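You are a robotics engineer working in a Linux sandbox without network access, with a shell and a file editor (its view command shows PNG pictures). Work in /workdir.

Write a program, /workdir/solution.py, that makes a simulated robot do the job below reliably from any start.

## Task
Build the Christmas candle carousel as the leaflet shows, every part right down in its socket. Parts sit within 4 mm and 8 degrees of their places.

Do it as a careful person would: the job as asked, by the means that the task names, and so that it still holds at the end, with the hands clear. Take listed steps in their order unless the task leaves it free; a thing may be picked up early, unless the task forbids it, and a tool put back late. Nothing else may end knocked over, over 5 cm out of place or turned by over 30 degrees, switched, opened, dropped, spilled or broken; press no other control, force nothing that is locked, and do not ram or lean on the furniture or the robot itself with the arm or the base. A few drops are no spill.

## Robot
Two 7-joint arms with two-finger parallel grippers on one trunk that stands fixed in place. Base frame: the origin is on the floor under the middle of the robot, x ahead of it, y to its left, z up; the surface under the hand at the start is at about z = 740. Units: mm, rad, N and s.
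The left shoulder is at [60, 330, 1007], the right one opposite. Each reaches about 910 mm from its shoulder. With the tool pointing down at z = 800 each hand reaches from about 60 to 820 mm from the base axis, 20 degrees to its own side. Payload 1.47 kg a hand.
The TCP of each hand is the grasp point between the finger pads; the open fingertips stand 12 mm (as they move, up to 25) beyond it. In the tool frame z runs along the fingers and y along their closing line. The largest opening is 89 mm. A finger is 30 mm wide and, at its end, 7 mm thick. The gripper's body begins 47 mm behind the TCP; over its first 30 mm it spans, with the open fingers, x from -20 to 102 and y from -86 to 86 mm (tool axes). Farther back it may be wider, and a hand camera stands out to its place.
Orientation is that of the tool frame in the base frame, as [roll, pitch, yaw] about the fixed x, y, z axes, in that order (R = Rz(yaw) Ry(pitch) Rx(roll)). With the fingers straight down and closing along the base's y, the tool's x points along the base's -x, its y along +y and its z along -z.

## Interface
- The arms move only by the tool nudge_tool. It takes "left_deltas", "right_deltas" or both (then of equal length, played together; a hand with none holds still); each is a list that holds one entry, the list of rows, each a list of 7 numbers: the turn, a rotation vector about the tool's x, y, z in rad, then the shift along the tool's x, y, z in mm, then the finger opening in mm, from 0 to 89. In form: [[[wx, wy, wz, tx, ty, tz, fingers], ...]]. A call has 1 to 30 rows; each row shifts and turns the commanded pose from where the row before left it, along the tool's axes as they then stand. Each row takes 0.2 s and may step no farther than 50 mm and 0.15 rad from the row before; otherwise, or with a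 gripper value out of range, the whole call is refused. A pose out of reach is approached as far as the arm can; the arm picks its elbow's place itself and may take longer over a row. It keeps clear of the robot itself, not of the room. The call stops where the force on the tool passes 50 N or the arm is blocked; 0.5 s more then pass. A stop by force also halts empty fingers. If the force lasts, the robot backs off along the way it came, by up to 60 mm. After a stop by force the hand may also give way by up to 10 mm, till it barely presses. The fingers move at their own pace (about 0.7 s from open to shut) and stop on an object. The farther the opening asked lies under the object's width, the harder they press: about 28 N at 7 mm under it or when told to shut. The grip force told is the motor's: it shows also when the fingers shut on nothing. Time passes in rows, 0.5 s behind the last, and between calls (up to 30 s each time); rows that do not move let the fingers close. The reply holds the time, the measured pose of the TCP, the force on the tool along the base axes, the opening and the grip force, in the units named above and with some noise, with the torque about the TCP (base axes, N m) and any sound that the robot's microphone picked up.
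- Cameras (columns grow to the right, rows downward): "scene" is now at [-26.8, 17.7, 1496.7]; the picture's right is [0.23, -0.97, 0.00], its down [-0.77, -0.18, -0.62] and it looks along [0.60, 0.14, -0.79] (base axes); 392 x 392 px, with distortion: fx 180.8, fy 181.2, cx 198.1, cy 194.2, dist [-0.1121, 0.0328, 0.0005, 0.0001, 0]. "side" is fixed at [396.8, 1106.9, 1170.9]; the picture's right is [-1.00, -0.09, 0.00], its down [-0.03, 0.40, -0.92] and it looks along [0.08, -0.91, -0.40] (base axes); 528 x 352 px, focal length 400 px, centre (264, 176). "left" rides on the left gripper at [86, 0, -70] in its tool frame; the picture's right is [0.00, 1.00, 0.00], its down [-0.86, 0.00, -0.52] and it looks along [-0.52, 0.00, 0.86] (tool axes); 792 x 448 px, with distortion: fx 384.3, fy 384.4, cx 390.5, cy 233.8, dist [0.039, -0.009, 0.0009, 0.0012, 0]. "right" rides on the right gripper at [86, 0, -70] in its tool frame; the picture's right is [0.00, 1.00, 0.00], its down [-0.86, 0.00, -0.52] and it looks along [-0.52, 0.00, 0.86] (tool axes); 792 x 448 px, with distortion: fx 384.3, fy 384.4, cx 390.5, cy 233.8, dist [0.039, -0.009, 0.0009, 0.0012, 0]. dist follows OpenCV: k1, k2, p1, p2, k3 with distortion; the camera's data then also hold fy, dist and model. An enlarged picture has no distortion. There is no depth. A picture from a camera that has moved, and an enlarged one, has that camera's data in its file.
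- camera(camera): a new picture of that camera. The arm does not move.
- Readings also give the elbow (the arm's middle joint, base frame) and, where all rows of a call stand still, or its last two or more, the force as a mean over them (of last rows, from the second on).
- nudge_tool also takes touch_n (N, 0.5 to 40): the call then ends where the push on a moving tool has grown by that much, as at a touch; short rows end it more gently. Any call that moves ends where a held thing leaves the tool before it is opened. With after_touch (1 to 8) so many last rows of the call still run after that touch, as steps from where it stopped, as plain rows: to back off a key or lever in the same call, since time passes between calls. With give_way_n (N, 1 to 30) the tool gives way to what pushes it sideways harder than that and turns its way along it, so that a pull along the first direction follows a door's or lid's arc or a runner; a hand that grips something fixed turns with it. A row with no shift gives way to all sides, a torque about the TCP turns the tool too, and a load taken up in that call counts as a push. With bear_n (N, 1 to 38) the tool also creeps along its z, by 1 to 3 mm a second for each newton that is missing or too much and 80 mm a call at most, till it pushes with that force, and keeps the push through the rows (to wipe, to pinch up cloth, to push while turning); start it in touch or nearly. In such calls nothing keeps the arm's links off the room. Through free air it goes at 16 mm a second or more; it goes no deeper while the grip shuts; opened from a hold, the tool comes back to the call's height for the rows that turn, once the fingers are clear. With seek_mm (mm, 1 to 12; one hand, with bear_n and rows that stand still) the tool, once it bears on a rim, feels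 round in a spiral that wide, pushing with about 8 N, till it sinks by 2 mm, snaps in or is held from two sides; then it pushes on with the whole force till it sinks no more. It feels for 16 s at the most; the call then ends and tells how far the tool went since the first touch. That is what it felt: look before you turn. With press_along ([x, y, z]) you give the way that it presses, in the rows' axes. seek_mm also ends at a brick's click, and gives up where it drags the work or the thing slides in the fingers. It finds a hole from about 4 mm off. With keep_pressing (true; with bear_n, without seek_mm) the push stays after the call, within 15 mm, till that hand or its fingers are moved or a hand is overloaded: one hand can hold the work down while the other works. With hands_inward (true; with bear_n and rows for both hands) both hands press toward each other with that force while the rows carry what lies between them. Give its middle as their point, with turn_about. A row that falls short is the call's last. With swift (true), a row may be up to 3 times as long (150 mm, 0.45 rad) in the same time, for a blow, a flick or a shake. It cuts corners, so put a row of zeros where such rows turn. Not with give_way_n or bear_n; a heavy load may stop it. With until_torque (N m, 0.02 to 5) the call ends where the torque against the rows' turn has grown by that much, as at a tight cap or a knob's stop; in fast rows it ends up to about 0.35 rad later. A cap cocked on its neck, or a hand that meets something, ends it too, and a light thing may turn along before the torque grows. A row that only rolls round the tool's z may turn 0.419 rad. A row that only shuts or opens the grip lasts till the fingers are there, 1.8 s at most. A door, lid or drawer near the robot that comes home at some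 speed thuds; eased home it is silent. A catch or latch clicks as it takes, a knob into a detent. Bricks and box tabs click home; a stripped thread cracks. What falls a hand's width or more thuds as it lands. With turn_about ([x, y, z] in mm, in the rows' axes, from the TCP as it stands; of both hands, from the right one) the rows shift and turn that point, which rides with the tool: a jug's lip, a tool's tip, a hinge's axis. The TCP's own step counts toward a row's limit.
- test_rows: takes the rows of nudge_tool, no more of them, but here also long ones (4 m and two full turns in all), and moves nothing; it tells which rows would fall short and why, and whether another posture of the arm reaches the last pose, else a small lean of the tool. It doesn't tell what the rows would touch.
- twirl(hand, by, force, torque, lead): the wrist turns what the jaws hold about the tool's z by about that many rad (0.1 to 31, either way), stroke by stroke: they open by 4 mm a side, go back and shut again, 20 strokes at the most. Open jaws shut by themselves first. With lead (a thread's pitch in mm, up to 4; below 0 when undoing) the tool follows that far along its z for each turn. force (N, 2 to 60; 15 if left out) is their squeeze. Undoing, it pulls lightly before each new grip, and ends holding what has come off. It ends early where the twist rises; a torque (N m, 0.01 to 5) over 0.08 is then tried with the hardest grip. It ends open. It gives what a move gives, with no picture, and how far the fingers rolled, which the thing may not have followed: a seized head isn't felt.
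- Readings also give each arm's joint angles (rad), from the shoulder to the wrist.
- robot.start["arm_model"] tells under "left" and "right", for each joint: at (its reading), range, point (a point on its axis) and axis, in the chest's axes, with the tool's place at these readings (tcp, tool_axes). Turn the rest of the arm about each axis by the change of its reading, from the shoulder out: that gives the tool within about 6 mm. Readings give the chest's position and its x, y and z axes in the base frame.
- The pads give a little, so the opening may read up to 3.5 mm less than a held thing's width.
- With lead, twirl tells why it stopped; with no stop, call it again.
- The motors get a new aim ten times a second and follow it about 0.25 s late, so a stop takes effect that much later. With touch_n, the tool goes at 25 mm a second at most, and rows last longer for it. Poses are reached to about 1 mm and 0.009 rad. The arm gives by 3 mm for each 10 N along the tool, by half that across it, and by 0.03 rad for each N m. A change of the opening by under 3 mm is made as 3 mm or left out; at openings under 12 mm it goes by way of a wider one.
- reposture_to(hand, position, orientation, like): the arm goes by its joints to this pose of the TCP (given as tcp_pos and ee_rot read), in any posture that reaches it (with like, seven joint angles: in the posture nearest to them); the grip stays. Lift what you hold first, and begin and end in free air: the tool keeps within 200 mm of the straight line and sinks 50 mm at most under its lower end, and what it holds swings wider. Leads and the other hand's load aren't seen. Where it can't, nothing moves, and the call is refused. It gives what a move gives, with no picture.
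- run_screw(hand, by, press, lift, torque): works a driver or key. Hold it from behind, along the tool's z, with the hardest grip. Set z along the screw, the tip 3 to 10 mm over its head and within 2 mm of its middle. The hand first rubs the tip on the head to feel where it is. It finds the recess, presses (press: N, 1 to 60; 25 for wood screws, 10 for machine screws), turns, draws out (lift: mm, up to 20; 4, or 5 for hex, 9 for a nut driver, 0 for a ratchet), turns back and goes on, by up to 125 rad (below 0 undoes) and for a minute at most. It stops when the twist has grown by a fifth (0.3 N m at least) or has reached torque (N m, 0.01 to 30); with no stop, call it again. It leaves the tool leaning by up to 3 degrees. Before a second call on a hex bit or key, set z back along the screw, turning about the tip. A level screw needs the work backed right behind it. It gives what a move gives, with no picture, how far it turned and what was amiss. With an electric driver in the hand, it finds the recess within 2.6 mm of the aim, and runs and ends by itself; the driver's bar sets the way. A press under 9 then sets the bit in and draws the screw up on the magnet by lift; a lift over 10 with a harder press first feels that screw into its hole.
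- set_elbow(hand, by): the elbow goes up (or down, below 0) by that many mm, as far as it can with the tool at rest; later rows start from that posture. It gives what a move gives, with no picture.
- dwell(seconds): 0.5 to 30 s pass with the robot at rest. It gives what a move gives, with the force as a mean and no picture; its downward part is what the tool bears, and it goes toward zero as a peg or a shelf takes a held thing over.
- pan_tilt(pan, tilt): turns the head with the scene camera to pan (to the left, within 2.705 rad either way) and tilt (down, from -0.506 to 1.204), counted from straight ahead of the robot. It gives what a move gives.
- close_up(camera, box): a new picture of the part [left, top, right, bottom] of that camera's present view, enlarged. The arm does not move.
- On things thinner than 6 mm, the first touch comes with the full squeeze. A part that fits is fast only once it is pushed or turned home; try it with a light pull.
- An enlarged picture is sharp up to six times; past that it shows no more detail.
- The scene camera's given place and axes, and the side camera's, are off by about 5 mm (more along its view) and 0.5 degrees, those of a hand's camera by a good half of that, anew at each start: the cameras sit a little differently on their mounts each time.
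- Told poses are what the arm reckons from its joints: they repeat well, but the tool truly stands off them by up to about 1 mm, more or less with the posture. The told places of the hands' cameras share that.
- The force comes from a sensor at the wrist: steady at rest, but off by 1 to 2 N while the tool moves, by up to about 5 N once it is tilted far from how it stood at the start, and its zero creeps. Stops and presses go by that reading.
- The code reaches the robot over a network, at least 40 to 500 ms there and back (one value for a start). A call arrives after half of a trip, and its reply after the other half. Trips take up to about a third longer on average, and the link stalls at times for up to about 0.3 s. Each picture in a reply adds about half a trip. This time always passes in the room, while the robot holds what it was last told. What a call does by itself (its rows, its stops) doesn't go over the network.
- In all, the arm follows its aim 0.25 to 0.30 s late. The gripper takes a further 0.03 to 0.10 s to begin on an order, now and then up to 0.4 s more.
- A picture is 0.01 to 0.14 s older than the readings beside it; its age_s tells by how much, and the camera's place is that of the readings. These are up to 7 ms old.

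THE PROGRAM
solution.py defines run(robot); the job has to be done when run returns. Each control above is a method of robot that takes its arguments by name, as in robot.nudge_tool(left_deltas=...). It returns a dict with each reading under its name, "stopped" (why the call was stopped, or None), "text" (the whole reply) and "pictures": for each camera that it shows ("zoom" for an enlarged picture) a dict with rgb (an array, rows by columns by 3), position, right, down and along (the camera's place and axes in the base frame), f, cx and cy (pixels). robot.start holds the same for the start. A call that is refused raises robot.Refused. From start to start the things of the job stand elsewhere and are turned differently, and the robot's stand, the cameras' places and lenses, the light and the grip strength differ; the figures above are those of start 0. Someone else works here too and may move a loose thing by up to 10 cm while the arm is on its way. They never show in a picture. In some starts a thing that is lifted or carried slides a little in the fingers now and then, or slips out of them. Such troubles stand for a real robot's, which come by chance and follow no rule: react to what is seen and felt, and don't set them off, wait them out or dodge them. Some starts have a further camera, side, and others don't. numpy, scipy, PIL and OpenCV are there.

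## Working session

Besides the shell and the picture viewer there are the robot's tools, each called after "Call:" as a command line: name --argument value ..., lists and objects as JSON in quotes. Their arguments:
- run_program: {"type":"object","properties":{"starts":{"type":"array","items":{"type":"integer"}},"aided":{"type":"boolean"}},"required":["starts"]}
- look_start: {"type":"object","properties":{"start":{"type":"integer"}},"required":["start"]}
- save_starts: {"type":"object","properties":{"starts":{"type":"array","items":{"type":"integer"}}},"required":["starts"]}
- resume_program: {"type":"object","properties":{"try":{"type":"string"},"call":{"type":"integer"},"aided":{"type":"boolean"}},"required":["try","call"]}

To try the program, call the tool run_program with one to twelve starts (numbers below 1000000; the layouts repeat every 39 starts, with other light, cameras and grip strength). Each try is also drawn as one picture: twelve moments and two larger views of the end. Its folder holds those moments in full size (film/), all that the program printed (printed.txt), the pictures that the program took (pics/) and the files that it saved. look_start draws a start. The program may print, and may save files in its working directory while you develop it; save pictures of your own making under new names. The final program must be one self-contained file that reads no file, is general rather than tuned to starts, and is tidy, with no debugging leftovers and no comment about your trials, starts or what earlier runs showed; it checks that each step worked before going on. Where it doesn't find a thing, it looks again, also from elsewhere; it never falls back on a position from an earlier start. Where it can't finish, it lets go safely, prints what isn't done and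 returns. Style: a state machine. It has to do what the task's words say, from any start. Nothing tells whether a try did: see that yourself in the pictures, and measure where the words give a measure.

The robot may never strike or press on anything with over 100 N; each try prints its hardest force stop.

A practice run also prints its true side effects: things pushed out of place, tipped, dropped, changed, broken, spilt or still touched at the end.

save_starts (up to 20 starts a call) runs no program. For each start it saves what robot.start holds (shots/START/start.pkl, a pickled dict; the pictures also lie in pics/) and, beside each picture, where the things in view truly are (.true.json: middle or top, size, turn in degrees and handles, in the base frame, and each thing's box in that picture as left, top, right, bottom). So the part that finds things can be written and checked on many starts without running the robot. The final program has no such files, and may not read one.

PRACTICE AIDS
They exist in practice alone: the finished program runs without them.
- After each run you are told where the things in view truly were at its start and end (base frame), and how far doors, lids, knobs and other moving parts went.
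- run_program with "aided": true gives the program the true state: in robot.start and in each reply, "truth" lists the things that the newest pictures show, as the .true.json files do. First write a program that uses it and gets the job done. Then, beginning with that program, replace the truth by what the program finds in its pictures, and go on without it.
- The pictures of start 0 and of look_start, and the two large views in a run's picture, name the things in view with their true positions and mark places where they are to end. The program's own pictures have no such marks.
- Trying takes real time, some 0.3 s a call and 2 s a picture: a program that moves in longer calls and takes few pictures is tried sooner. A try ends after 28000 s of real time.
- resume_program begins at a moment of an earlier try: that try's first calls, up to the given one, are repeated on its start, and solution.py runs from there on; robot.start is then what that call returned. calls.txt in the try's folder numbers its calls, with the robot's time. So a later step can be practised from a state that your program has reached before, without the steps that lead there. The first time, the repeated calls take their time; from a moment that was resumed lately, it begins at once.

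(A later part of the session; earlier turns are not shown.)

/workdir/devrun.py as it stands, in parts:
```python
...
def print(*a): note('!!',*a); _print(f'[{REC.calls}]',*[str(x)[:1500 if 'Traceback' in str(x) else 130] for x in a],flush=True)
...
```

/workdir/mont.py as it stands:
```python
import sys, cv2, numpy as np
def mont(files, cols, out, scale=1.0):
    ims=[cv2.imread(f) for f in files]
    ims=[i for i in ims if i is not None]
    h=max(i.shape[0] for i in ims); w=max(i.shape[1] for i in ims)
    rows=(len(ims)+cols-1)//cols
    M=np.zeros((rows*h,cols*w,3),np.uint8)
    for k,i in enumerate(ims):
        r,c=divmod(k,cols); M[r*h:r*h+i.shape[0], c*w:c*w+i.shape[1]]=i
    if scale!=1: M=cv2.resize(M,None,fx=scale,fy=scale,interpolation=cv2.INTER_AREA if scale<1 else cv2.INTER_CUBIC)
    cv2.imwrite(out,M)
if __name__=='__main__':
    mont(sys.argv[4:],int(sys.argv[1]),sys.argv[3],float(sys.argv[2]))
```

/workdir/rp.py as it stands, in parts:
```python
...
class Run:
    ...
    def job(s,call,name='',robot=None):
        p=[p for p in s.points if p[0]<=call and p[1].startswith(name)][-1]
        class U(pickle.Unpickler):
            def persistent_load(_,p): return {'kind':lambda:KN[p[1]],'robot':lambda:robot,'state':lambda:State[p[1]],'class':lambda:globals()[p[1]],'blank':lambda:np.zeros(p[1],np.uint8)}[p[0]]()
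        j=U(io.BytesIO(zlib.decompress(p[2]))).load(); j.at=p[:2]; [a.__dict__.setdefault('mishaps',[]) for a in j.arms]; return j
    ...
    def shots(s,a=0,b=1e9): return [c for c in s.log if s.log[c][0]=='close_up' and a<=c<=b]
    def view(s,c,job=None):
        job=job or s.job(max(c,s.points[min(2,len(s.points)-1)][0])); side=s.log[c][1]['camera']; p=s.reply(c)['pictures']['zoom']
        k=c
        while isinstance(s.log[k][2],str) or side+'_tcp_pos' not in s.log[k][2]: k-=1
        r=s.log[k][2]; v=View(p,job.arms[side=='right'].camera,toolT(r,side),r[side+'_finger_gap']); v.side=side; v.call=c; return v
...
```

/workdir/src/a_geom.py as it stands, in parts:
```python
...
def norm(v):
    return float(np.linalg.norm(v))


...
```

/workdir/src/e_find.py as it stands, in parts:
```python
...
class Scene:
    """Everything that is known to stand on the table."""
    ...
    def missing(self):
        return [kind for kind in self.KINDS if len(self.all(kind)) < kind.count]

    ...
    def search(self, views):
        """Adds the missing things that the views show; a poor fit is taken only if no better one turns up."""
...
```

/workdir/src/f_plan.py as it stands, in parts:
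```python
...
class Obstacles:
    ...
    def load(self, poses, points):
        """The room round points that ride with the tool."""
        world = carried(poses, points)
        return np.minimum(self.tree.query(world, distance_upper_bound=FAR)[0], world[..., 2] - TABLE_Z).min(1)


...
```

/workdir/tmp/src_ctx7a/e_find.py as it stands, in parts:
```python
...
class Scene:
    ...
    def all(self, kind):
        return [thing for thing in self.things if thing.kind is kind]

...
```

```bash
cd /workdir && cat src/g_work.py
```

```text
# ---------------------------------------------------------------- moving and looking

PARKING = {'left': (330, 420, 1130), 'right': (330, -420, 1130)}
# Where each hand's camera looks over the table from: x, y, azimuth and downward pitch in degrees.
OUTLOOKS = {
    'left': [(430, 470, 0, 90), (720, 450, 0, 90), (560, 480, 100, 80), (580, 170, -90, 90), (560, 170, 0, 70)],
    'right': [(430, -330, 0, 90), (740, -300, 0, 90), (560, -380, -100, 80), (600, -60, 90, 90), (560, -60, 0, 70)]}
JOINT_STRIDE = (0.8, 0.8, 0.8, 0.8, 1.0, 1.0, 2.2)
IN_HAND = (0.02, 0.03, 0.02, 1.0, 0.5, 1.5)
SLID = (0.03, 0.1, 0.03, 1.5, 0.5, 5.0)


def glide(arm, *poses, **options):
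    """A move that has to arrive."""
    stopped = arm.move(*poses, **options)
    if not stopped and 1.5 < arm.off(poses[-1])[0] < 15:
        arm.aim = frame(arm.pose[:3, 3], arm.aim[:3, :3])
        stopped = arm.move(poses[-1])
    if stopped or arm.off(poses[-1])[0] > 4:
        raise Trouble(f'the {arm.side} hand did not arrive: {stopped or "out of reach"}')


def travel(scene, arm, pose, posture, opening=None):
    """Takes a hand through the air to a pose, once the other arm is out of the way."""
    if arm.other.parked is not None:
        park(scene, arm.other)
    load = apply(arm.hold, arm.held.kind.mesh.surface(6)[0]) if arm.held else None
    way = Way(Obstacles(scene, arm, arm.held), arm.joints, posture, max(arm.gap, opening or 0), load).plan()
    if way is None:
        raise NoWay(f'there is no free way for the {arm.side} hand')
    if opening is not None and abs(opening - arm.opening) > 1:
        arm.grip(opening, still=1)
    for a, b in zip([arm.joints] + way, way):
        count = int(np.ceil(np.max(np.abs(b - a) / JOINT_STRIDE) - 0.001))
        for q in np.linspace(a, b, count + 1)[1:]:
            stride(arm, pose if np.allclose(q, posture) else arm.kinematics.poses(q[None])[0], q)
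    if arm.off(pose)[0] > 2.5:
        glide(arm, pose)
    note('   travel', arm.side, len(way), np.abs(arm.joints - posture).max().round(2), np.round(arm.off(pose), 3))  # DBG


def stride(arm, pose, posture):
    """One stretch of a way: by the joints, or else by the tool along the same track."""
    try:
        stopped = arm.reposture(pose, posture)
    except arm.robot.Refused as e:  # DBG
        note('   refused', str(e)[:200])  # DBG
        glide(arm, *arm.kinematics.poses(np.linspace(arm.joints, posture, 12))[1:-1], pose)  # DBG
    except arm.robot.Refused:
        glide(arm, *arm.kinematics.poses(np.linspace(arm.joints, posture, 12))[1:-1], pose)
    else:
        np.abs(arm.joints - posture).max() > 0.15 and note('   posture', (arm.joints - posture).round(2))  # DBG
        if stopped:
            raise Trouble(f'the {arm.side} hand was stopped: {stopped}')


def park(scene, arm):
    """Takes an arm out of the other's way, and leaves it with its elbow up."""
    pose = frame(PARKING[arm.side], tool_axes(0))
    if arm.off(pose)[0] > 10 or arm.parked is None:
        travel(scene, arm, pose, arm.kinematics.solve([pose])[0][0], None if arm.held else 14)
        arm.parked = arm.joints


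def look_over_table(scene, arms, variant):
    """Views from high over the table; each variant looks from other places."""
    views = []
    aside = min(variant, 1) * 70 * heading(2.4 * variant)
    for arm in arms:
        for x, y, azimuth, pitch in OUTLOOKS[arm.side]:
            R = tool_axes(np.radians(azimuth) + 0.6 * np.sin(2 * variant), np.radians(pitch - 59))
            pose = frame((x, y, 1180) + aside - R @ arm.mount[:3, 3], R)
            postures, reached = arm.kinematics.solve([pose])
            try:
                if reached[0]:
                    travel(scene, arm, pose, postures[0], None if arm.held else 14)
                    views.append(arm.photo(load=[arm.held.body] if arm.held else []))
                    arm.camera.note_green(views[-1].rgb)
            except NoWay:
                continue
    return views


def calibrate(scene, views):
    """Corrects the cameras by the large things in the first views, and finds the table."""
    chart = Chart(views)
    landmarks = [(kind.mesh, chart.matches(kind.mesh, *kind.rests[0], kind.period, 1)[0][1])
                 for kind in (BASE, CROSS, HUB, VANE_RACK)]
    adjust_cameras(landmarks, views)
    scene.table = Chart(views).table()


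def check_surroundings(scene, view, *known):
    """Raises Trouble if the view shows that a thing is no longer where it was."""
    for thing in scene.things:
        if thing not in known and not thing.holder and thing.kind is not LEAFLET:
            alike, amount = likeness(*thing.body, [view], scene.bodies(thing))
            amount > 0.03 and alike < 0.7 and note('   around', thing, round(alike, 2), round(amount, 2))  # DBG
            if amount > 0.12 and alike < 0.25:
                raise Trouble(f'the {thing} has been moved')


def look_closely(scene, arm, thing):
    """A view of a thing under the hand, and a second from a step back if the fingers may hide some of it."""
    views = [arm.photo()]
    if thing.kind is VANE or thing.pose[2, 2] < 0.95:
        back = shifted(arm.aim, 50 * unit(np.cross(arm.aim[:3, 1], Z)))
        (posture,), (reached,) = arm.kinematics.solve([back], [arm.joints])
        way = Way(Obstacles(scene, arm), arm.joints, posture, arm.gap)
        if reached and way.end_room[1] > 12 and way.is_free(*way.ends):
            glide(arm, back)
            views.append(arm.photo())
    return views


def find_again(scene, thing, views, reach):
    """Measures a thing in close views, or raises Trouble if it is not there."""
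    others = scene.bodies(thing)
    if reach > 3:
        fit, alike = scene.relocate(thing, views, reach)
    else:
        fit = fit_pose(*thing.body, views, thing.spread, reach, others, thing.pivot)
        alike = likeness(thing.kind.mesh, fit.pose, views, others)[0]
    note('   found', thing, (fit.pose - thing.pose)[:3, 3].round(2), np.degrees(rotvec(fit.pose[:3, :3] @ thing.pose[:3, :3].T)).round(1), 'z', fit.pose[2, 3].round(2), round(fit.share, 2), round(alike, 2), fit.points)  # DBG
    if min(fit.share, alike) < (0.4 if thing.holder or thing.kind in (BASE, TREE) else 0.6):
        raise Trouble(f'the {thing} is not where it was')
    scene.move(thing, fit.pose)


def fit_hold(view, mesh, hold, others):
    """Finds a held part in the picture, even after it has slid down or swung between the fingers."""
    across = view.tool[:3, 1]
    level = unit(np.cross(across, Z))
    axes = np.transpose([level, across, np.cross(level, across)])
    pinch, expected = apply(inv(hold), (0, 0, 15)), view.tool @ hold
    fit = fit_pose(mesh, expected, [view], IN_HAND, 1.5, others, pinch, axes=axes)
    if fit.crosswise > 0.75:
        return fit
    starts = [turned(expected, across * a, apply(expected, pinch)) for a in np.arange(-0.4, 0.41, 0.1)]
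    starts = [slide_to_edges(view, mesh, pose, (0, 0, 0, 1, 1, 5), 12, others) for pose in starts]
    fits = [fit_pose(mesh, pose, [view], SLID, 3, others, pinch, axes=axes) for pose in starts]

    def merit(other):
        moved = np.linalg.norm(apply(other.pose, mesh.V) - apply(expected, mesh.V), axis=1).mean()
        return (other.crosswise + other.share) * min(1, other.points / max(0.9 * fit.points, 60)) - 0.01 * moved

    slid = max(fits, key=merit)
    note('   slid?', round(fit.share, 2), round(fit.crosswise, 2), round(slid.share, 2), round(slid.crosswise, 2), (apply(slid.pose, pinch) - apply(fit.pose, pinch)).round(1))  # DBG
    return slid if merit(slid) > merit(fit) + 0.2 else fit


def measure_hold(scene, arm):
    thing = arm.held
    view = arm.photo(thing.points())
    fit = fit_hold(view, thing.kind.mesh, arm.hold, scene.bodies(thing))
    hold = inv(view.tool) @ fit.pose
    note('   hold', (hold - arm.hold)[:3, 3].round(2), np.degrees(rotvec(hold[:3, :3] @ arm.hold[:3, :3].T)).round(1), round(fit.share, 2), round(fit.crosswise, 2), round(likeness(thing.kind.mesh, fit.pose, [view], scene.bodies(thing))[0], 2), fit.points)  # DBG
    if fit.share < 0.4:
        raise Trouble(f'the {thing.kind.name} is not to be seen in the hand')
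    arm.hold, thing.pose = hold, fit.pose


# ---------------------------------------------------------------- drawing parts out and fitting them in

def draw_from_rack(arm, rack, empty):
    """Leans the part toward the rack's middle as it is drawn, or the rack may jam on it and come along."""
    start, foot = arm.aim, arm.held.pose[:3, 3]
    offset = apply(inv(rack.pose), foot)
    inward = rack.pose[:3, :3] @ (-np.sign(offset) * (np.abs(offset) > 8) * [1, 1, 0])
    pivot = np.r_[foot[:2], TABLE_Z + 14]
    for lean in (0.02, 0.04, 0.06, 0.0):
        leaning = turned(start, lean * np.cross(Z, inward), pivot)
        glide(arm, leaning, shifted(leaning, 19 * Z), step=3)
        weight = arm.weight() - empty
        note('   drawn', lean, round(weight, 2))  # DBG
        if weight < (0.55 if rack.kind is VANE_RACK else 0.8):
            return
        arm.move(leaning, start, step=3, touch_n=4)
    arm.held = None
    raise Trouble(f'the {rack.kind.name} comes along')


def line_up(scene, arm, holder, seat, depth, by_sight):
    """Brings the held part's tip just over the mouth of a seat, given in the holder's axes."""
    thing = arm.held
    tip, tolerance = (-depth * Z, 0.3) if thing.kind is VANE else (0 * Z, 0.4)
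    over = seat @ frame((depth + 3) * Z)
    for _ in range(3):
        goal = nearest_fit(thing.kind, holder.pose @ over, thing.pose)
        arm.settle(goal @ inv(arm.hold), apply(arm.hold, tip), tolerance)
        if not by_sight:
            return
        find_again(scene, holder, [arm.photo(holder.points())], 1.5)
        miss = apply(inv(holder.pose @ over) @ thing.pose, tip) - tip
        note('   miss', miss.round(2))  # DBG
        if norm(miss[:2]) < 1.5 * tolerance:
            return


def enter(scene, arm, holder, seat, depth, bottom=True):
    """Lowers the held part into a seat, down to its bottom if it has one.

    After landing on the rim it tries again a little nearer to the camera and farther from it, as that is
    the way in which the camera errs. In the base, which stands firm, it first feels for the hole.
    """
    thing = arm.held

    def height():
        return (inv(holder.pose @ seat) @ thing.pose)[2, 3]

    for aside in (0, -1.5, 1.5):
        sight = unit(arm.pose[:3, 0] @ holder.pose[:3, :3] * [1, 1, 0])
        line_up(scene, arm, holder, shifted(seat, aside * sight), depth, bottom)
        axis = (holder.pose @ seat)[:3, 2]
        free = arm.force
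        stopped = arm.shift(-axis * (height() + 8 * bottom), step=1.5, touch_n=4)
        note('   in', aside, (inv(holder.pose @ seat) @ thing.pose)[:3, 3].round(2), arm.force, stopped)  # DBG
        if height() > 1.5:
            stopped = arm.shift(-axis * (height() + 8 * bottom), step=1.2, touch_n=9)
            note('   press', (inv(holder.pose @ seat) @ thing.pose)[:3, 3].round(2), arm.force, stopped)  # DBG
        if height() > 3 and thing.kind in (TURNTABLE, POST, CANDLE):
            arm.photo()  # DBG
            arm.seek(-axis, 10, 4)
            note('   seek', (inv(holder.pose @ seat) @ thing.pose)[:3, 3].round(2), arm.force, stopped)  # DBG
        if height() < 3 and (stopped or (arm.force - free) @ axis > 2.5 or not bottom):
            return
        arm.photo()  # DBG
        arm.shift(axis * (depth + 20 - height()), step=5)
        measure_hold(scene, arm)
        find_again(scene, holder, [arm.photo()], 8)
    raise Trouble(f'the {thing.kind.name} does not find its seat')


def thread_cross(scene, arm):
    """Threads the cross on the shaft, which leans in its bearing, and brings it over the posts."""
    base, turntable, seats = scene.one(BASE), scene.one(TURNTABLE), SEATS[CROSS]
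    hover, views = arm.aim, []
    for side in (-30, 30):
        glide(arm, hover @ frame(side * Y))
        views.append(arm.photo())
    find_again(scene, turntable, views, 8)
    square_with_base = bearing_of((inv(turntable.pose) @ base.pose)[:3, 0])
    enter(scene, arm, turntable, flat(0, 0, SHAFT_TOP - 15, square_with_base), 15, bottom=False)
    over = nearest_fit(CROSS, base.pose @ seats.poses[0] @ frame((seats.depth + 8) * Z), arm.held.pose)
    stopped = arm.move(over @ inv(arm.hold), step=4, touch_n=6)
    note('   centre', arm.force, stopped)  # DBG
    scene.move(turntable, turned(turntable.pose, swing(turntable.pose[:3, 2], Z), turntable.pose[:3, 3]))
```

```bash
cd /workdir && cat src/h_job.py
```

```text
# ---------------------------------------------------------------- the job

class State(enum.Enum):
    START = enum.auto()
    SURVEY = enum.auto()
    CHOOSE = enum.auto()
    PICK = enum.auto()
    CARRY = enum.auto()
    INSERT = enum.auto()
    SET_DOWN = enum.auto()
    FLIP = enum.auto()
    SLIDE = enum.auto()
    RELEASE = enum.auto()
    RECOVER = enum.auto()
    INSPECT = enum.auto()
    GIVE_UP = enum.auto()
    REPORT = enum.auto()
    DONE = enum.auto()


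def hover_height(kind):
    """How far over its seat a part is brought before it is lined up; the cross has the shaft to clear."""
    return 80.0 if kind is CROSS else SEATS[kind].depth + 25.0


class Job:
    """The state machine: each state is a method that returns the next state."""

    PATIENCE = 9
    GOOD_ENOUGH = 7.0

    def __init__(self, robot):
        readings = dict(robot.start)
        self.refused = robot.Refused
        self.arms = [Arm(robot, side, readings) for side in PARKING]
        self.arms[0].other, self.arms[1].other = self.arms[::-1]
        self.scene = Scene()
        self.plan = None
        self.errand = None
        self.seat = None
        self.built = 0
        self.setbacks = 0
        self.carries = 0

    def step(self, state):
        try:
            return getattr(self, state.name.lower())()
        except (Trouble, self.refused) as trouble:
            print(f'{state.name}: {trouble}')
            self.setbacks += 1
            carrying = state in (State.CARRY, State.SET_DOWN, State.FLIP)
            if carrying or state in (State.PICK, State.INSERT):
                self.plan.arm.mishaps.append((self.plan.pick if state is State.PICK else self.plan.place).tool)
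            if state is State.GIVE_UP:
                return State.REPORT
            if self.setbacks >= self.PATIENCE:
                return State.GIVE_UP
            if isinstance(trouble, NoWay) and (carrying or state is State.PICK):
                return state if carrying else State.CHOOSE
            return State.RECOVER

    def start(self):
        for arm in self.arms:
            glide(arm, shifted(arm.pose, Z * max(0, 1080 - arm.pose[2, 3])))
        for arm in self.arms:
            park(self.scene, arm)
        return State.SURVEY

    def look_again(self):
        scene = self.scene
        views = look_over_table(scene, self.arms, max(0, self.setbacks - 1))
        if len(views) < 4:
            raise Trouble('the table cannot be looked over')
        if scene.table is None:
            calibrate(scene, views)
        scene.review(views, *[arm.held for arm in self.arms])
        scene.search(views)
        note('   scene', *[f'{t}{"*" if t.holder else ""};' for t in scene.things])  # DBG

    def survey(self):
        self.look_again()
        lacking = [kind.name for kind in self.scene.missing() if kind is BASE or kind in SEATS]
        if BASE.name in lacking or lacking and self.setbacks < 2:
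            raise Trouble(f'not found: {", ".join(lacking)}')
        if any(arm.held for arm in self.arms):
            return State.CARRY if self.errand is State.CARRY and self.carries < 2 else State.SET_DOWN
        return State.CHOOSE

    def goals(self, kind):
        """The poses to which a part of this kind may go next, and the number of each one's seat."""
        seats = self.scene.free_seats(kind)
        if not seats:
            raise Trouble(f'there is no seat for a {kind.name}')
        if kind is not VANE:
            shoulders = np.array([arm.kinematics.shoulder for arm in self.arms])
            k = max(seats, key=lambda k: np.linalg.norm(seats[k][:3, 3] - shoulders, axis=1).min())
            seats = {k: seats[k]}
        return list(zip(*[(pose, k) for k, seat in seats.items() for pose in equivalents(kind, seat)]))

    def next_stage(self, thing):
        """The grips, goal poses and approach height for what is to be done with a part next, and the state for it."""
        if thing.pin_up:
            return flipping_grips(), on_blade_poses(self.scene, self.arms, thing), LIFT, State.FLIP
        return fitting_grips(thing.kind), self.goals(thing.kind)[0], hover_height(thing.kind), State.CARRY

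    def transfers(self, kind):
        """The moves that would bring the next step on, each with the state that follows the pick."""
        scene, arms = self.scene, self.arms
        base = scene.one(BASE)
        if not scene.riders(base):
            for pose in better_base_poses(scene, arms)[:1]:
                yield plan_transfer(scene, arms, base, grips_of(BASE), equivalents(BASE, pose), LIFT), State.SET_DOWN
        stages = [(thing, *self.next_stage(thing)) for thing in scene.loose(kind)]
        for thing, grips, goals, rise, errand in stages:
            if goals:
                yield plan_transfer(scene, arms, thing, grips, goals, rise), errand
        for thing, grips, goals, rise, _ in stages:
            for rest in relay_rests(thing):
                poses, costs = plan_relay(scene, arms, thing, rest, grips, goals, rise)
                if poses:
                    yield plan_transfer(scene, arms, thing, carrying_grips(thing), poses, LIFT, costs), State.SET_DOWN

    def choose(self):
        wanting = self.scene.wanting()
        built = sum(kind.count - wanting.get(kind, 0) for kind in SEATS)
        if built > self.built:
            self.built, self.setbacks = built, 0
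            for arm in self.arms:
                arm.mishaps = []
        if not wanting:
            return State.INSPECT
        kind, options = next(iter(wanting)), []
        for plan, errand in self.transfers(kind):
            if plan:
                options.append((plan, errand))
                if plan.cost < self.GOOD_ENOUGH:
                    break
        lying = [thing for thing in self.scene.loose(kind) if thing.pose[2, 2] < 0.95 and not options]
        options += [(plan, State.SLIDE) for plan in (plan_slide(self.scene, self.arms, t) for t in lying) if plan]
        if not options:
            raise Trouble(f'no hand can take a {kind.name} to its seat')
        self.plan, self.errand = min(options, key=lambda option: option[0].cost)
        return State.PICK

    def pick(self):
        scene, plan = self.scene, self.plan
        arm, thing, grip = plan.arm, plan.thing, plan.grip
        note('   plan', thing, arm.side, self.errand.name, round(grip.width, 1), 'lean', round(np.degrees(np.arctan2(grip.pose[2, 0], -grip.pose[2, 2]))), 'cost', round(plan.cost, 1))  # DBG
        if thing.kind.period == 0:
            thing.pose = plan.pick.part
        travel(scene, arm, plan.pick.hover, plan.pick.posture, grip.opening)
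        views = look_closely(scene, arm, thing)
        find_again(scene, thing, views, 8)
        check_surroundings(scene, views[0], thing)
        if misfit(thing.kind, thing.pose, plan.pick.part)[1] > 0.5:
            self.setbacks += 1
            return State.CHOOSE
        tool = nearest_fit(thing.kind, thing.pose, plan.pick.part) @ grip.pose
        up = upward(tool)
        arm.settle(shifted(tool, up * (LIFT - 6)), tolerance=0.5)
        if self.errand is State.SLIDE:
            return State.SLIDE
        stopped = arm.shift(up * (up @ (tool - arm.pose)[:3, 3]), step=5, touch_n=6)
        note('   down', (arm.pose - tool)[:3, 3].round(2), arm.force, stopped)  # DBG
        if stopped and arm.off(tool)[0] > 2.5:
            raise Trouble(f'the fingers met something over the {thing}')
        rack, empty = scene.rack_of(thing), arm.weight()
        arm.grip(max(0.0, grip.then.width - 8), still=3)
        note('   grip', arm.gap, round(grip.width, 1), arm.reading('grasp_force'), arm.force)  # DBG
        if not grip.then.width - 4 < arm.gap < grip.width + 2.5:
            raise Trouble(f'the fingers did not shut on the {thing}')
        error = inv(arm.pose) @ tool
        centred = frame(error[:3, 3] * [1, 0, 1], rot(Y * rotvec(error[:3, :3])))
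        rolled = inv(grip.then.pose) @ grip.pose if arm.gap < grip.then.width + 2.5 else np.eye(4)
        arm.held, arm.hold, arm.width = thing, centred @ rolled @ inv(tool) @ thing.pose, min(arm.gap, grip.then.width)
        self.seat = scene.half_in(thing)
        if self.seat is not None and self.setbacks < 4:
            self.errand = State.CARRY
            arm.shift(-(SEATS[thing.kind].depth + 5) * thing.pose[:3, 2], step=1.2, touch_n=9)
            return State.RELEASE
        lifted = shifted(arm.aim, up * LIFT)
        if rack:
            draw_from_rack(arm, rack, empty)
        glide(arm, lifted, step=8)
        note('   lifted', arm.gap, arm.force, round(-empty - arm.force[2], 1))  # DBG
        if grip.then is grip:
            measure_hold(scene, arm)
        else:  # DBG
            arm.photo()  # DBG
        self.carries = 0
        return self.errand

    def present_grip(self):
        planned = self.plan.grip.then
        return Grip(inv(self.plan.arm.hold), planned.width, planned.opening, 0)

    def place_for(self, poses, rise):
        """The best way to bring the held part to one of these poses as it sits in the fingers, or None."""
        obstacles = Obstacles(self.scene, self.plan.arm, self.plan.thing)
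        found = stances(obstacles, poses, self.present_grip(), rise, margin=0.6) if poses else []
        return next(iter(found), None)

    def carry(self):
        arm = self.plan.arm
        self.carries += 1
        goals, numbers = self.goals(arm.held.kind)
        place = self.place_for(goals, hover_height(arm.held.kind))
        if place is None:
            self.setbacks += 1
            return State.SET_DOWN
        self.plan.place, self.seat = place, numbers[place.index]
        travel(self.scene, arm, place.hover, place.posture)
        return State.INSERT

    def insert(self):
        scene, arm = self.scene, self.plan.arm
        thing, seats = arm.held, SEATS[arm.held.kind]
        holder = scene.one(seats.holder)
        measure_hold(scene, arm)
        view = arm.photo()
        find_again(scene, holder, [view], 8)
        check_surroundings(scene, view, thing, holder)
        if thing.kind is CROSS:
            thread_cross(scene, arm)
        enter(scene, arm, holder, seats.poses[self.seat], seats.depth)
        return State.RELEASE

    def resting_poses(self):
        """Lists of poses in which the held part may be left on the table, the most useful first."""
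        plan, kind = self.plan, self.plan.thing.kind
        if self.errand is State.SET_DOWN:
            yield [nearest_fit(kind, plan.place.part, plan.place.tool @ plan.arm.hold)]
        for rest in [rest for rest, _ in kind.rests] + [kind.resting(plan.thing.pose[:3, :3])]:
            for spin in equivalents(kind, rest) if kind.period == 0 and rest[2, 2] < 0.9 else [rest]:
                yield table_poses(self.scene, self.arms, plan.thing, spin)

    def set_down(self):
        scene, plan = self.scene, self.plan
        arm, thing = plan.arm, plan.thing
        place = next(filter(None, (self.place_for(poses, LIFT) for poses in self.resting_poses())), None)
        if place is None:
            raise Trouble(f'there is no place to set the {thing.kind.name} down')
        self.errand, plan.place = State.SET_DOWN, place
        travel(scene, arm, place.hover, place.posture)
        glide(arm, shifted(place.tool, 10 * Z))
        stopped = arm.move(shifted(place.tool, -5 * Z), step=2, touch_n=3)
        note('   down', (arm.pose - place.tool)[:3, 3].round(2), arm.force, stopped)  # DBG
        return State.RELEASE

    def flip(self):
        """Stands a vane on its blade and draws it down, so that it swings between the pads until it lies pin down."""
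        scene, plan, arm = self.scene, self.plan, self.plan.arm
        place = plan_flip(scene, self.arms, arm, self.present_grip())
        if place is None:
            self.setbacks += 1
            return State.SET_DOWN
        plan.place = place
        travel(scene, arm, place.hover, place.posture)
        arm.photo()  # DBG
        track, lying = swing_down(place)
        stopped = arm.move(*track, step=6, turn=0.05, touch_n=14)
        note('   swung', arm.gap, arm.force, arm.off(track[-1]), stopped)  # DBG
        arm.photo()  # DBG
        plan.thing.pose = lying
        return State.RELEASE

    def slide(self):
        """Presses on a part that is hemmed in, and draws it into the open."""
        plan, arm = self.plan, self.plan.arm
        self.setbacks += 1
        arm.shift((16 - LIFT) * Z, step=5, touch_n=4)
        if not arm.shift(-16 * Z, step=1, touch_n=4):
            raise Trouble(f'the fingers did not meet the {plan.thing}')
        note('   pressed', arm.force, arm.pose[2, 3] - fingertip(0))  # DBG
        by = (plan.place.tool - plan.pick.tool)[:3, 3]
        stopped = arm.shift(by, step=4, touch_n=15)
        note('   slid', arm.force, stopped)  # DBG
        arm.photo()  # DBG
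        plan.thing.pose = shifted(plan.thing.pose, by)
        return State.RELEASE

    def release(self):
        scene, plan = self.scene, self.plan
        arm, thing, built_in = plan.arm, plan.thing, self.errand is State.CARRY
        arm.held = None
        arm.grip(plan.grip.opening)
        rise = max(hover_height(thing.kind), 35) if built_in else LIFT
        glide(arm, shifted(arm.aim, rise * upward(arm.aim)), step=10)
        if not built_in:
            find_again(scene, thing, look_closely(scene, arm, thing), 12)
            return State.CHOOSE
        view = arm.photo()
        thing.holder = scene.one(SEATS[thing.kind].holder)
        thing.pose = nearest_fit(thing.kind, thing.holder.pose @ SEATS[thing.kind].poses[self.seat], thing.pose)
        find_again(scene, thing.holder, [view], 6)
        find_again(scene, thing, [view], 6)
        scene.assign(thing, 1.25 if thing.kind is HUB else 1)
        seat = scene.one(SEATS[thing.kind].holder).pose @ SEATS[thing.kind].poses[self.seat]  # DBG
        error = inv(nearest_fit(thing.kind, seat, thing.pose)) @ thing.pose  # DBG
        note('   seated', thing.kind.name, thing.seat, error[:3, 3].round(2), np.degrees(rotvec(error[:3, :3])).round(1))  # DBG
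        if thing.seat is None:
            raise Trouble(f'the {thing} does not sit right')
        return State.CHOOSE

    def recover(self):
        """Frees the hand that was at work, keeping a part that it holds, before everything is looked at anew."""
        for arm in self.arms:
            if arm.pose[2, 3] < 1040:
                arm.aim = arm.pose
                if not arm.held:
                    arm.grip(max(arm.gap, self.plan.grip.opening if self.plan else 0))
                arm.shift(LIFT * upward(arm.aim), step=8, touch_n=10)
        return State.SURVEY

    def inspect(self):
        self.look_again()
        if self.scene.wanting():
            self.setbacks += 1
            return State.CHOOSE if self.setbacks < self.PATIENCE and self.scene.one(BASE) else State.GIVE_UP
        for arm in self.arms:
            park(self.scene, arm)
        return State.REPORT

    def give_up(self):
        if any(arm.held for arm in self.arms):
            self.errand = None
            self.set_down()
            self.plan.arm.held = None
        self.recover()
        for arm in self.arms:
            park(self.scene, arm)
        return State.REPORT

    def report(self):
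        wanting = ', '.join(f'{count} x {kind.name}' for kind, count in self.scene.wanting().items())
        print(f'Not done, still to be built in: {wanting}' if wanting else 'The carousel is built.')
        return State.DONE


def run(robot):
    job, state = Job(robot), State.START
    while state is not State.DONE:
        checkpoint(job, state)  # DBG
        state = job.step(state)
```

```bash
cd /workdir && cat t31.py rp.py devrun.py build.py dev.py; ls runs | tail -40; du -sh runs; df -h . | tail -1
```

```text
from rp import *
import time
for run in sys.argv[1:]:
    R=Run(run); c=[p[0] for p in R.points if p[1]=='CHOOSE'][0]; job=R.job(c)
    views=[R.view(k,job) for k in R.shots(0,c)]
    old=job.scene; sc=Scene(); sc.table=old.table; t=time.time(); sc.search(views)
    print(run,len(views),round(time.time()-t),[k.name for k in sc.missing()], 'tilt',np.degrees(np.arccos(sc.one(TURNTABLE).pose[2,2])).round(1))
    for p in better_base_poses(sc,job.arms)[:1]: print('  base',sc.one(BASE).pose[:2,3],'->',p[:2,3], [round(float(d[0])) for d in distances(job.arms,p[None,:2,3])])
"""offline access to logged runs"""
from dev import *
import io,zlib
class Refused(Exception): pass
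import __main__; __main__.Refused=Refused
KN={k.name:k for k in Scene.KINDS}
class Run:
    def __init__(s,*names):
        s.log={}; s.points=[]
        for n in names:
            first,log,pts,start=pickle.load(open(f'/workdir/runs/{n}/log.pkl','rb'))
            if first==0: s.start=start
            s.log={k:v for k,v in s.log.items() if k<=first}; s.log.update(enumerate(log,first+1)); s.points=[p for p in s.points if p[0]<first]+pts
    def job(s,call,name='',robot=None):
        p=[p for p in s.points if p[0]<=call and p[1].startswith(name)][-1]
        class U(pickle.Unpickler):
            def persistent_load(_,p): return {'kind':lambda:KN[p[1]],'robot':lambda:robot,'state':lambda:State[p[1]],'class':lambda:globals()[p[1]],'blank':lambda:np.zeros(p[1],np.uint8)}[p[0]]()
        j=U(io.BytesIO(zlib.decompress(p[2]))).load(); j.at=p[:2]; [a.__dict__.setdefault('mishaps',[]) for a in j.arms]; return j
    def reply(s,c):
        r=dict(s.log[c][2]); r['pictures']={k:{**p,'rgb':cv2.imdecode(p['rgb'],1)} for k,p in r['pictures'].items()}; return r
    def shots(s,a=0,b=1e9): return [c for c in s.log if s.log[c][0]=='close_up' and a<=c<=b]
    def view(s,c,job=None):
        job=job or s.job(max(c,s.points[min(2,len(s.points)-1)][0])); side=s.log[c][1]['camera']; p=s.reply(c)['pictures']['zoom']
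        k=c
        while isinstance(s.log[k][2],str) or side+'_tcp_pos' not in s.log[k][2]: k-=1
        r=s.log[k][2]; v=View(p,job.arms[side=='right'].camera,toolT(r,side),r[side+'_finger_gap']); v.side=side; v.call=c; return v
    def replay(s,call,name='',steps=1):
        run=s
        class Rb:
            Refused=KeyError; start=run.start if hasattr(run,'start') else None
            def __getattr__(r,n):
                def f(**kw):
                    r.c+=1
                    if r.c not in run.log or run.log[r.c][0]!=n: raise SystemExit(f'diverged at {r.c}: {n}')
                    return run.reply(r.c)
                return f
        rb=Rb(); j=s.job(call,name,rb); rb.c=j.at[0]; st=State[j.at[1]]
        try:
            for _ in range(steps): print(rb.c,st.name); st=j.step(st)
        except SystemExit as e: print(e)
        return j,st
def up(im): return cv2.rotate(im,cv2.ROTATE_180)
if __name__=='__main__':
    R=Run(*sys.argv[1].split(',')); ims=[]
    for c in map(int,sys.argv[4:]):
        im=up(R.view(c).rgb[...,::-1]); cv2.putText(im,str(c),(5,18),0,0.55,(0,255,255),2); ims.append(im)
    show(ims,int(sys.argv[2]),float(sys.argv[3]))
import pickle,io,base64,zlib,time,traceback
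DBG=1
np.set_printoptions(precision=2,suppress=True,linewidth=200)
NOTES=open('notes.txt','w'); _print=print
def note(*a): _print(*[x[:17] if isinstance(x,str) and x.startswith('stopped in') and 'as much as' in x else x for x in a],flush=True,file=NOTES)
def print(*a): note('!!',*a); _print(f'[{REC.calls}]',*[str(x)[:1500 if 'Traceback' in str(x) else 130] for x in a],flush=True)
KINDS_BY_NAME={k.name:k for k in Scene.KINDS}
class Recorder:
    def __init__(s,robot,calls=0): s.robot=robot; s.start=robot.start; s.Refused=robot.Refused; s.log=[]; s.calls=calls; s.points=[]; s.t0=time.time()
    def __getattr__(s,name):
        def call(**kw):
            try: r=getattr(s.robot,name)(**kw)
            except s.Refused as e: s.calls+=1; s.log.append((name,kw,str(e))); raise
            s.calls+=1; k=dict(r); k['pictures']={c:{**p,'rgb':cv2.imencode('.png',p['rgb'])[1]} for c,p in r.get('pictures',{}).items()}
            s.log.append((name,kw,k)); return r
        return call
def freeze(job):
    class P(pickle.Pickler):
        def persistent_id(s,o):
            if isinstance(o,Kind): return ('kind',o.name)
            if o is REC: return ('robot',)
            if isinstance(o,State): return ('state',o.name)
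            if isinstance(o,type) and globals().get(o.__name__) is o and o.__name__!='Rotation' and o.__name__!='cKDTree': return ('class',o.__name__)
            if isinstance(o,np.ndarray) and o.ndim==3 and o.dtype==np.uint8: return ('blank',o.shape)
    b=io.BytesIO(); P(b,2).dump(job); return zlib.compress(b.getvalue())
def thaw(data):
    class U(pickle.Unpickler):
        def persistent_load(s,p):
            return {'kind':lambda:KINDS_BY_NAME[p[1]],'robot':lambda:REC,'state':lambda:State[p[1]],'class':lambda:globals()[p[1]],'blank':lambda:np.zeros(p[1],np.uint8)}[p[0]]()
    return U(io.BytesIO(zlib.decompress(data))).load()
def checkpoint(job,state):
    note(f'[{REC.calls}] {state.name} t={job.arms[0].readings["time_s"]:.0f} real={time.time()-REC.t0:.0f}')
    REC.points.append((REC.calls,state.name,freeze(job)))
    if STOP and STOP(job,state): raise SystemExit
RESUME=None; STOP=None; _run=run
def run(robot):
    global REC
    REC=Recorder(robot,RESUME[0] if RESUME else 0); first=REC.calls
    try:
        if RESUME:
            job,state=thaw(base64.b64decode(RESUME[2])),State[RESUME[1]]
            job.__dict__.setdefault('errand',None)
            while state is not State.DONE: checkpoint(job,state); state=job.step(state)
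        else: _run(REC)
    except SystemExit: pass
    except Exception: print(traceback.format_exc())
    finally: pickle.dump((first,REC.log,REC.points,dict(robot.start)),open('log.pkl','wb'))
"""build.py final | dev [RUNDIR CALL[:STATE]] [-x extra.py] [-s 'stop expr']"""
import glob,sys,pickle,base64
a=sys.argv[1:]
def opt(k):
    if k in a: i=a.index(k); v=a[i+1]; del a[i:i+2]; return v
extra,stop=opt('-x'),opt('-s')
s=''.join(open(f).read() for f in sorted(glob.glob('src/*.py')))
if a[0]=='final': s=''.join(l for l in s.splitlines(True) if not l.rstrip().endswith('# DBG'))
else:
    s+='\n\n'+open('devrun.py').read()
    if len(a)>1:
        pts=pickle.load(open(f'runs/{a[1]}/log.pkl','rb'))[2]; c,_,n=a[2].partition(':')
        p=[p for p in pts if p[0]==int(c) and p[1].startswith(n)][0]
        s+=f'\nRESUME={(p[0],p[1],base64.b64encode(p[2]).decode())!r}\n'; print('resume',p[:2])
    if stop: s+=f'\nSTOP=lambda job,state: {stop}\n'
    if extra: s+='\n'+open(extra).read()
open('solution.py','w').write(s); compile(s,'solution.py','exec'); print(len(s.splitlines()),'lines')
import glob,pickle,json,sys,os
for _f in sorted(glob.glob('/workdir/src/*.py')):
    if os.path.basename(_f)[0] in os.environ.get('SRC','abcdefghijklmnopqrstuvwxyz'):
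        exec(compile(open(_f).read(),_f,'exec'))
DBG=int(os.environ.get('DBG',0))
def note(*a):
    if DBG: print(*a)
from mont import mont
np.set_printoptions(precision=2,suppress=True,linewidth=200)
def camT(c):
    R=np.array([c['right'],c['down'],c['along']],float).T; u,_,v=np.linalg.svd(R)
    return frame(c['position'],u@v)
def toolT(st,h): return frame(st[h+'_tcp_pos'],Rotation.from_euler('xyz',st[h+'_ee_rot']).as_matrix())
def overlay(view,bodies,scale=1,found=True):
    im=cv2.resize(view.rgb[...,::-1],None,fx=scale,fy=scale,interpolation=cv2.INTER_CUBIC)
    for k,(m,T) in enumerate(bodies):
        _,_,p,d=contour(view,m,T,[b for j,b in enumerate(bodies) if j!=k],count=700)
        if not len(p): continue
        uv=view.project(apply(T,p))
        for u in uv: 
            x,y=np.round((u+.5)*scale-.5).astype(int); im[y,x]=(255,255,0)
    return im
def show(ims,cols,scale=1,out='/workdir/tmp/m.png'):
    fs=[]
    for k,im in enumerate(ims): cv2.imwrite(f'/workdir/tmp/r{k}.png',im); fs.append(f'/workdir/tmp/r{k}.png')
    mont(fs,cols,out,scale)
018_start31
019_start31
020_start31
021_start31
022_start31
023_start31
023_start9
024_start14
024_start15
024_start19
024_start2
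024_start20
024_start34
024_start37
024_start8
025_start41
025_start45
025_start47
025_start48
025_start54
025_start56
025_start58
025_start59
025_start63
025_start70
025_start74
025_start76
026_start41
027_start102
027_start40
027_start42
027_start43
027_start44
027_start46
027_start49
027_start50
027_start51
027_start52
027_start55
027_start93
6.0G	runs
/dev/vda        252G  7.8G   74G  10% /
```

```bash
cd /workdir && cat > t44.py <<'EOF'
from rp import *
import time
for run in sys.argv[1:]:
    R=Run(run); c=[p[0] for p in R.points if p[1]=='CHOOSE'][0]; job=R.job(c)
    c0=[p[0] for p in R.points if p[1]=='SURVEY' and p[0]<c][-1]
    views=[R.view(k,job) for k in R.shots(c0,c)]
    old=job.scene; sc=Scene(); sc.table=old.table; t=time.time(); sc.search(views)
    worst=[]
    for th in sc.things:
        d=min([norm(th.middle-o.middle) for o in old.all(th.kind)] or [999])
        if d>1.5: worst.append((str(th),round(d,1)))
    print(run,len(views),round(time.time()-t),[k.name for k in sc.missing()],[k.name for k in old.missing()],worst,flush=True)
EOF
(python t44.py 027_start102 027_start40 027_start42 027_start43 027_start44 027_start46 027_start49 027_start50 027_start51 027_start52 027_start55 027_start93 > tmp/o1.txt 2>&1 &
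python t44.py 025_start41 025_start45 025_start47 025_start48 025_start54 025_start56 025_start58 025_start59 025_start63 025_start70 025_start74 025_start76 > tmp/o2.txt 2>&1 ; wait); cat tmp/o1.txt tmp/o2.txt
```

```text
027_start102 10 38 [] [] []
027_start40 10 23 ['stand'] ['stand'] []
027_start42 10 26 [] [] []
027_start43 10 28 [] [] []
027_start44 10 25 [] ['stand'] [('stand at [461, 307, 752]', 999)]
027_start46 11 41 ['stand'] ['stand'] [('turntable at [523, 197, 834]', 3.3)]
027_start49 10 30 [] [] [('vane at [679, -249, 753]', 6.2)]
027_start50 10 23 [] [] []
027_start51 10 26 [] [] []
027_start52 10 23 [] [] []
027_start55 10 25 [] [] []
027_start93 10 23 [] [] []
025_start41 10 33 [] [] []
025_start45 10 27 [] [] []
025_start47 10 53 [] [] [('candle at [720, 358, 774]', 13.5), ('vane at [663, -242, 763]', 1.6)]
025_start48 10 35 [] [] [('vane at [631, -251, 747]', 6.6)]
025_start54 10 28 [] [] []
025_start56 10 25 ['stand'] ['stand'] []
025_start58 10 39 [] [] []
025_start59 10 23 ['stand'] ['stand'] [('vane at [912, -168, 750]', 5.5)]
025_start63 10 22 [] [] []
025_start70 10 25 ['stand'] [] []
025_start74 10 21 [] [] [('vane at [908, -179, 747]', 1.7)]
025_start76 10 29 [] [] [('vane at [494, -124, 746]', 2.1)]
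```

```bash
cd /workdir && for n in 5 31 7 8 17 20 1; do echo "layout $n"; python - <<EOF
import json,glob
seen={}
for f in glob.glob('shots/$n/pics/*.true.json'):
    t=json.load(open(f))
    for o in (t if isinstance(t,list) else t.get('things',t)):
        seen[(o['name'],tuple(round(x) for x in o.get('middle',o.get('top',[0,0,0]))))]=o
print([k for k in seen if 'stand' in k[0] or 'turn' in k[0] or 'block' in k[0] or 'candle' in k[0] or 'vane' in k[0]])
EOF
done
```

```text
layout 5
[('small red candle', (0, 0, 0)), ('carousel turntable', (0, 0, 0)), ('carousel vane', (0, 0, 0))]
layout 31
[('small red candle', (0, 0, 0)), ('carousel turntable', (0, 0, 0)), ('carousel vane', (0, 0, 0))]
layout 7
[('small red candle', (0, 0, 0)), ('carousel turntable', (0, 0, 0)), ('carousel vane', (0, 0, 0))]
layout 8
[('small red candle', (0, 0, 0)), ('carousel turntable', (0, 0, 0)), ('carousel vane', (0, 0, 0))]
layout 17
[('small red candle', (0, 0, 0)), ('carousel turntable', (0, 0, 0)), ('carousel vane', (0, 0, 0))]
layout 20
[('small red candle', (0, 0, 0)), ('carousel turntable', (0, 0, 0)), ('carousel vane', (0, 0, 0))]
layout 1
[('small red candle', (0, 0, 0)), ('carousel turntable', (0, 0, 0)), ('carousel vane', (0, 0, 0))]
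```

```bash
cd /workdir && cat ov.py zv.py mv.py nv.sh; grep -m1 -n "scene" runs/025_start70/notes.txt; grep -m1 -n "scene" runs/027_start44/notes.txt; grep -m1 -n "scene" runs/025_start47/notes.txt
```

```text
"""ov.py cols scale RUN:call,call.. overlay of the whole scene (next checkpoint) on pictures"""
from rp import *
ims=[]
for a in sys.argv[3:]:
    r,cs=a.split(':'); R=Run(*r.split('+'))
    for c in map(int,cs.split(',')):
        nxt=min(p[0] for p in R.points if p[0]>=c); j=R.job(nxt); v=R.view(c,j); arm=j.arms[v.side=='right']
        b=[(t.kind.mesh,v.tool@arm.hold if t is arm.held else t.pose) for t in j.scene.things if t.kind is not LEAFLET]
        im=up(overlay(v,b)); cv2.putText(im,f'{r[-8:]} {c}',(5,22),0,0.7,(0,255,255),2); ims.append(im)
show(ims,int(sys.argv[1]),float(sys.argv[2]))
"""zv.py cols RUN:a-b:x,y[,z] ... crops round a world point from the views between calls a and b (best n)"""
from rp import *
ims=[]
for a in sys.argv[3:]:
    r,cs,p=a.split(':'); R=Run(*r.split('+')); lo,hi=map(int,cs.split('-')); p=np.r_[list(map(float,p.split(','))),748][:3]
    vs=[R.view(c) for c in R.shots(lo,hi)]; vs=[v for v in vs if v.inside(v.project(p),30) and apply(inv(v.T),p)[2]>0]
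    vs=sorted(vs,key=lambda v:-v.scale_at(p))[:int(sys.argv[2])]
    for v in vs:
        u=v.project(p); h=int(float(os.environ.get('H',75))*v.scale_at(p)); im=cv2.getRectSubPix(np.ascontiguousarray(v.rgb[...,::-1]),(2*h,2*h),tuple(map(float,u)))
        im=up(cv2.resize(im,(380,380),interpolation=cv2.INTER_CUBIC)); cv2.putText(im,f'{r[-8:]} {v.call}',(5,22),0,0.7,(0,255,255),2); ims.append(im)
show(ims,int(sys.argv[1]),1)
"""mv.py cols scale RUN:call[,call] ... -> tmp/m.png (upright)"""
from rp import *
ims=[]
for a in sys.argv[3:]:
    r,cs=a.split(':'); R=Run(*r.split('+'))
    for c in map(int,cs.split(',')):
        im=up(R.view(c).rgb[...,::-1]); cv2.putText(im,f'{r[-8:]} {c}',(5,22),0,0.7,(0,255,255),2); ims.append(im)
show(ims,int(sys.argv[1]),float(sys.argv[2]))
#!/bin/bash
# nv.sh RUN a b : notes between calls a and b
awk -v a=$2 -v b=$3 '/^\[[0-9]+\]/{c=substr($1,2)+0} c>=a&&c<=b' runs/$1/notes.txt | grep -v -e travel -e settle -e ' miss ' -e 'found base' | cut -c1-${4:-150}
17:   scene leaflet at [748, 36, 870]; base at [467, -47, 760]; turntable at [286, 146, 832]; cross at [317, 324, 745]; post rack at [528, 233, 748]; vane rack at [496, -379, 749]; post at [547, 163, 812]; post at [557, 300, 813]; post at [550, 209, 812]; post at [553, 255, 813]; candle at [499, 167, 782]; candle at [502, 212, 782]; candle at [509, 304, 782]; candle at [506, 258, 782]; stand at [340, 175, 752]; hub at [296, -520, 749]; vane at [554, -308, 761]; vane at [427, -319, 761]; vane at [490, -313, 761]; vane at [502, -445, 761]; vane at [749, -322, 746]; vane at [358, -277, 745]; tree at [255, -9, 769]; tree at [322, -428, 769]; tree at [282, -319, 769];
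16:   scene leaflet at [869, 162, 870]; base at [564, 133, 761]; turntable at [501, 319, 833]; cross at [438, 575, 746]; post rack at [664, 416, 749]; vane rack at [574, -132, 750]; post at [667, 343, 813]; post at [706, 475, 814]; post at [693, 431, 813]; post at [680, 387, 814]; candle at [621, 356, 783]; candle at [660, 488, 783]; candle at [634, 400, 783]; candle at [647, 445, 783]; hub at [327, -158, 749]; vane at [645, -191, 760]; vane at [518, -204, 760]; vane at [631, -58, 759]; vane at [746, -126, 747]; vane at [403, 186, 747]; vane at [558, -338, 746]; tree at [479, -52, 769]; tree at [425, 40, 768]; tree at [541, -51, 769];
21:   scene leaflet at [1017, 10, 871]; base at [698, 69, 763]; turntable at [508, 191, 835]; cross at [587, 521, 747]; post rack at [739, 383, 749]; vane rack at [737, -186, 751]; post at [774, 447, 813]; post at [766, 402, 814]; post at [759, 356, 813]; post at [751, 312, 813]; candle at [703, 319, 783]; candle at [727, 456, 782]; candle at [712, 365, 783]; candle at [719, 410, 783]; stand at [569, 288, 754]; hub at [563, -250, 751]; vane at [727, -251, 762]; vane at [662, -243, 764]; vane at [748, -120, 763]; vane at [869, -330, 745]; vane at [522, -129, 747]; vane at [606, -138, 747]; tree at [499, -339, 770]; tree at [519, -9, 770]; tree at [845, -3, 770];
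```

```bash
cd /workdir && H=90 python zv.py 4 2 027_start44:0-60:461,307 025_start70:0-60:340,175 025_start47:0-60:719,380,780 025_start59:0-60:912,-168 && echo ok
```

```text
ok
```

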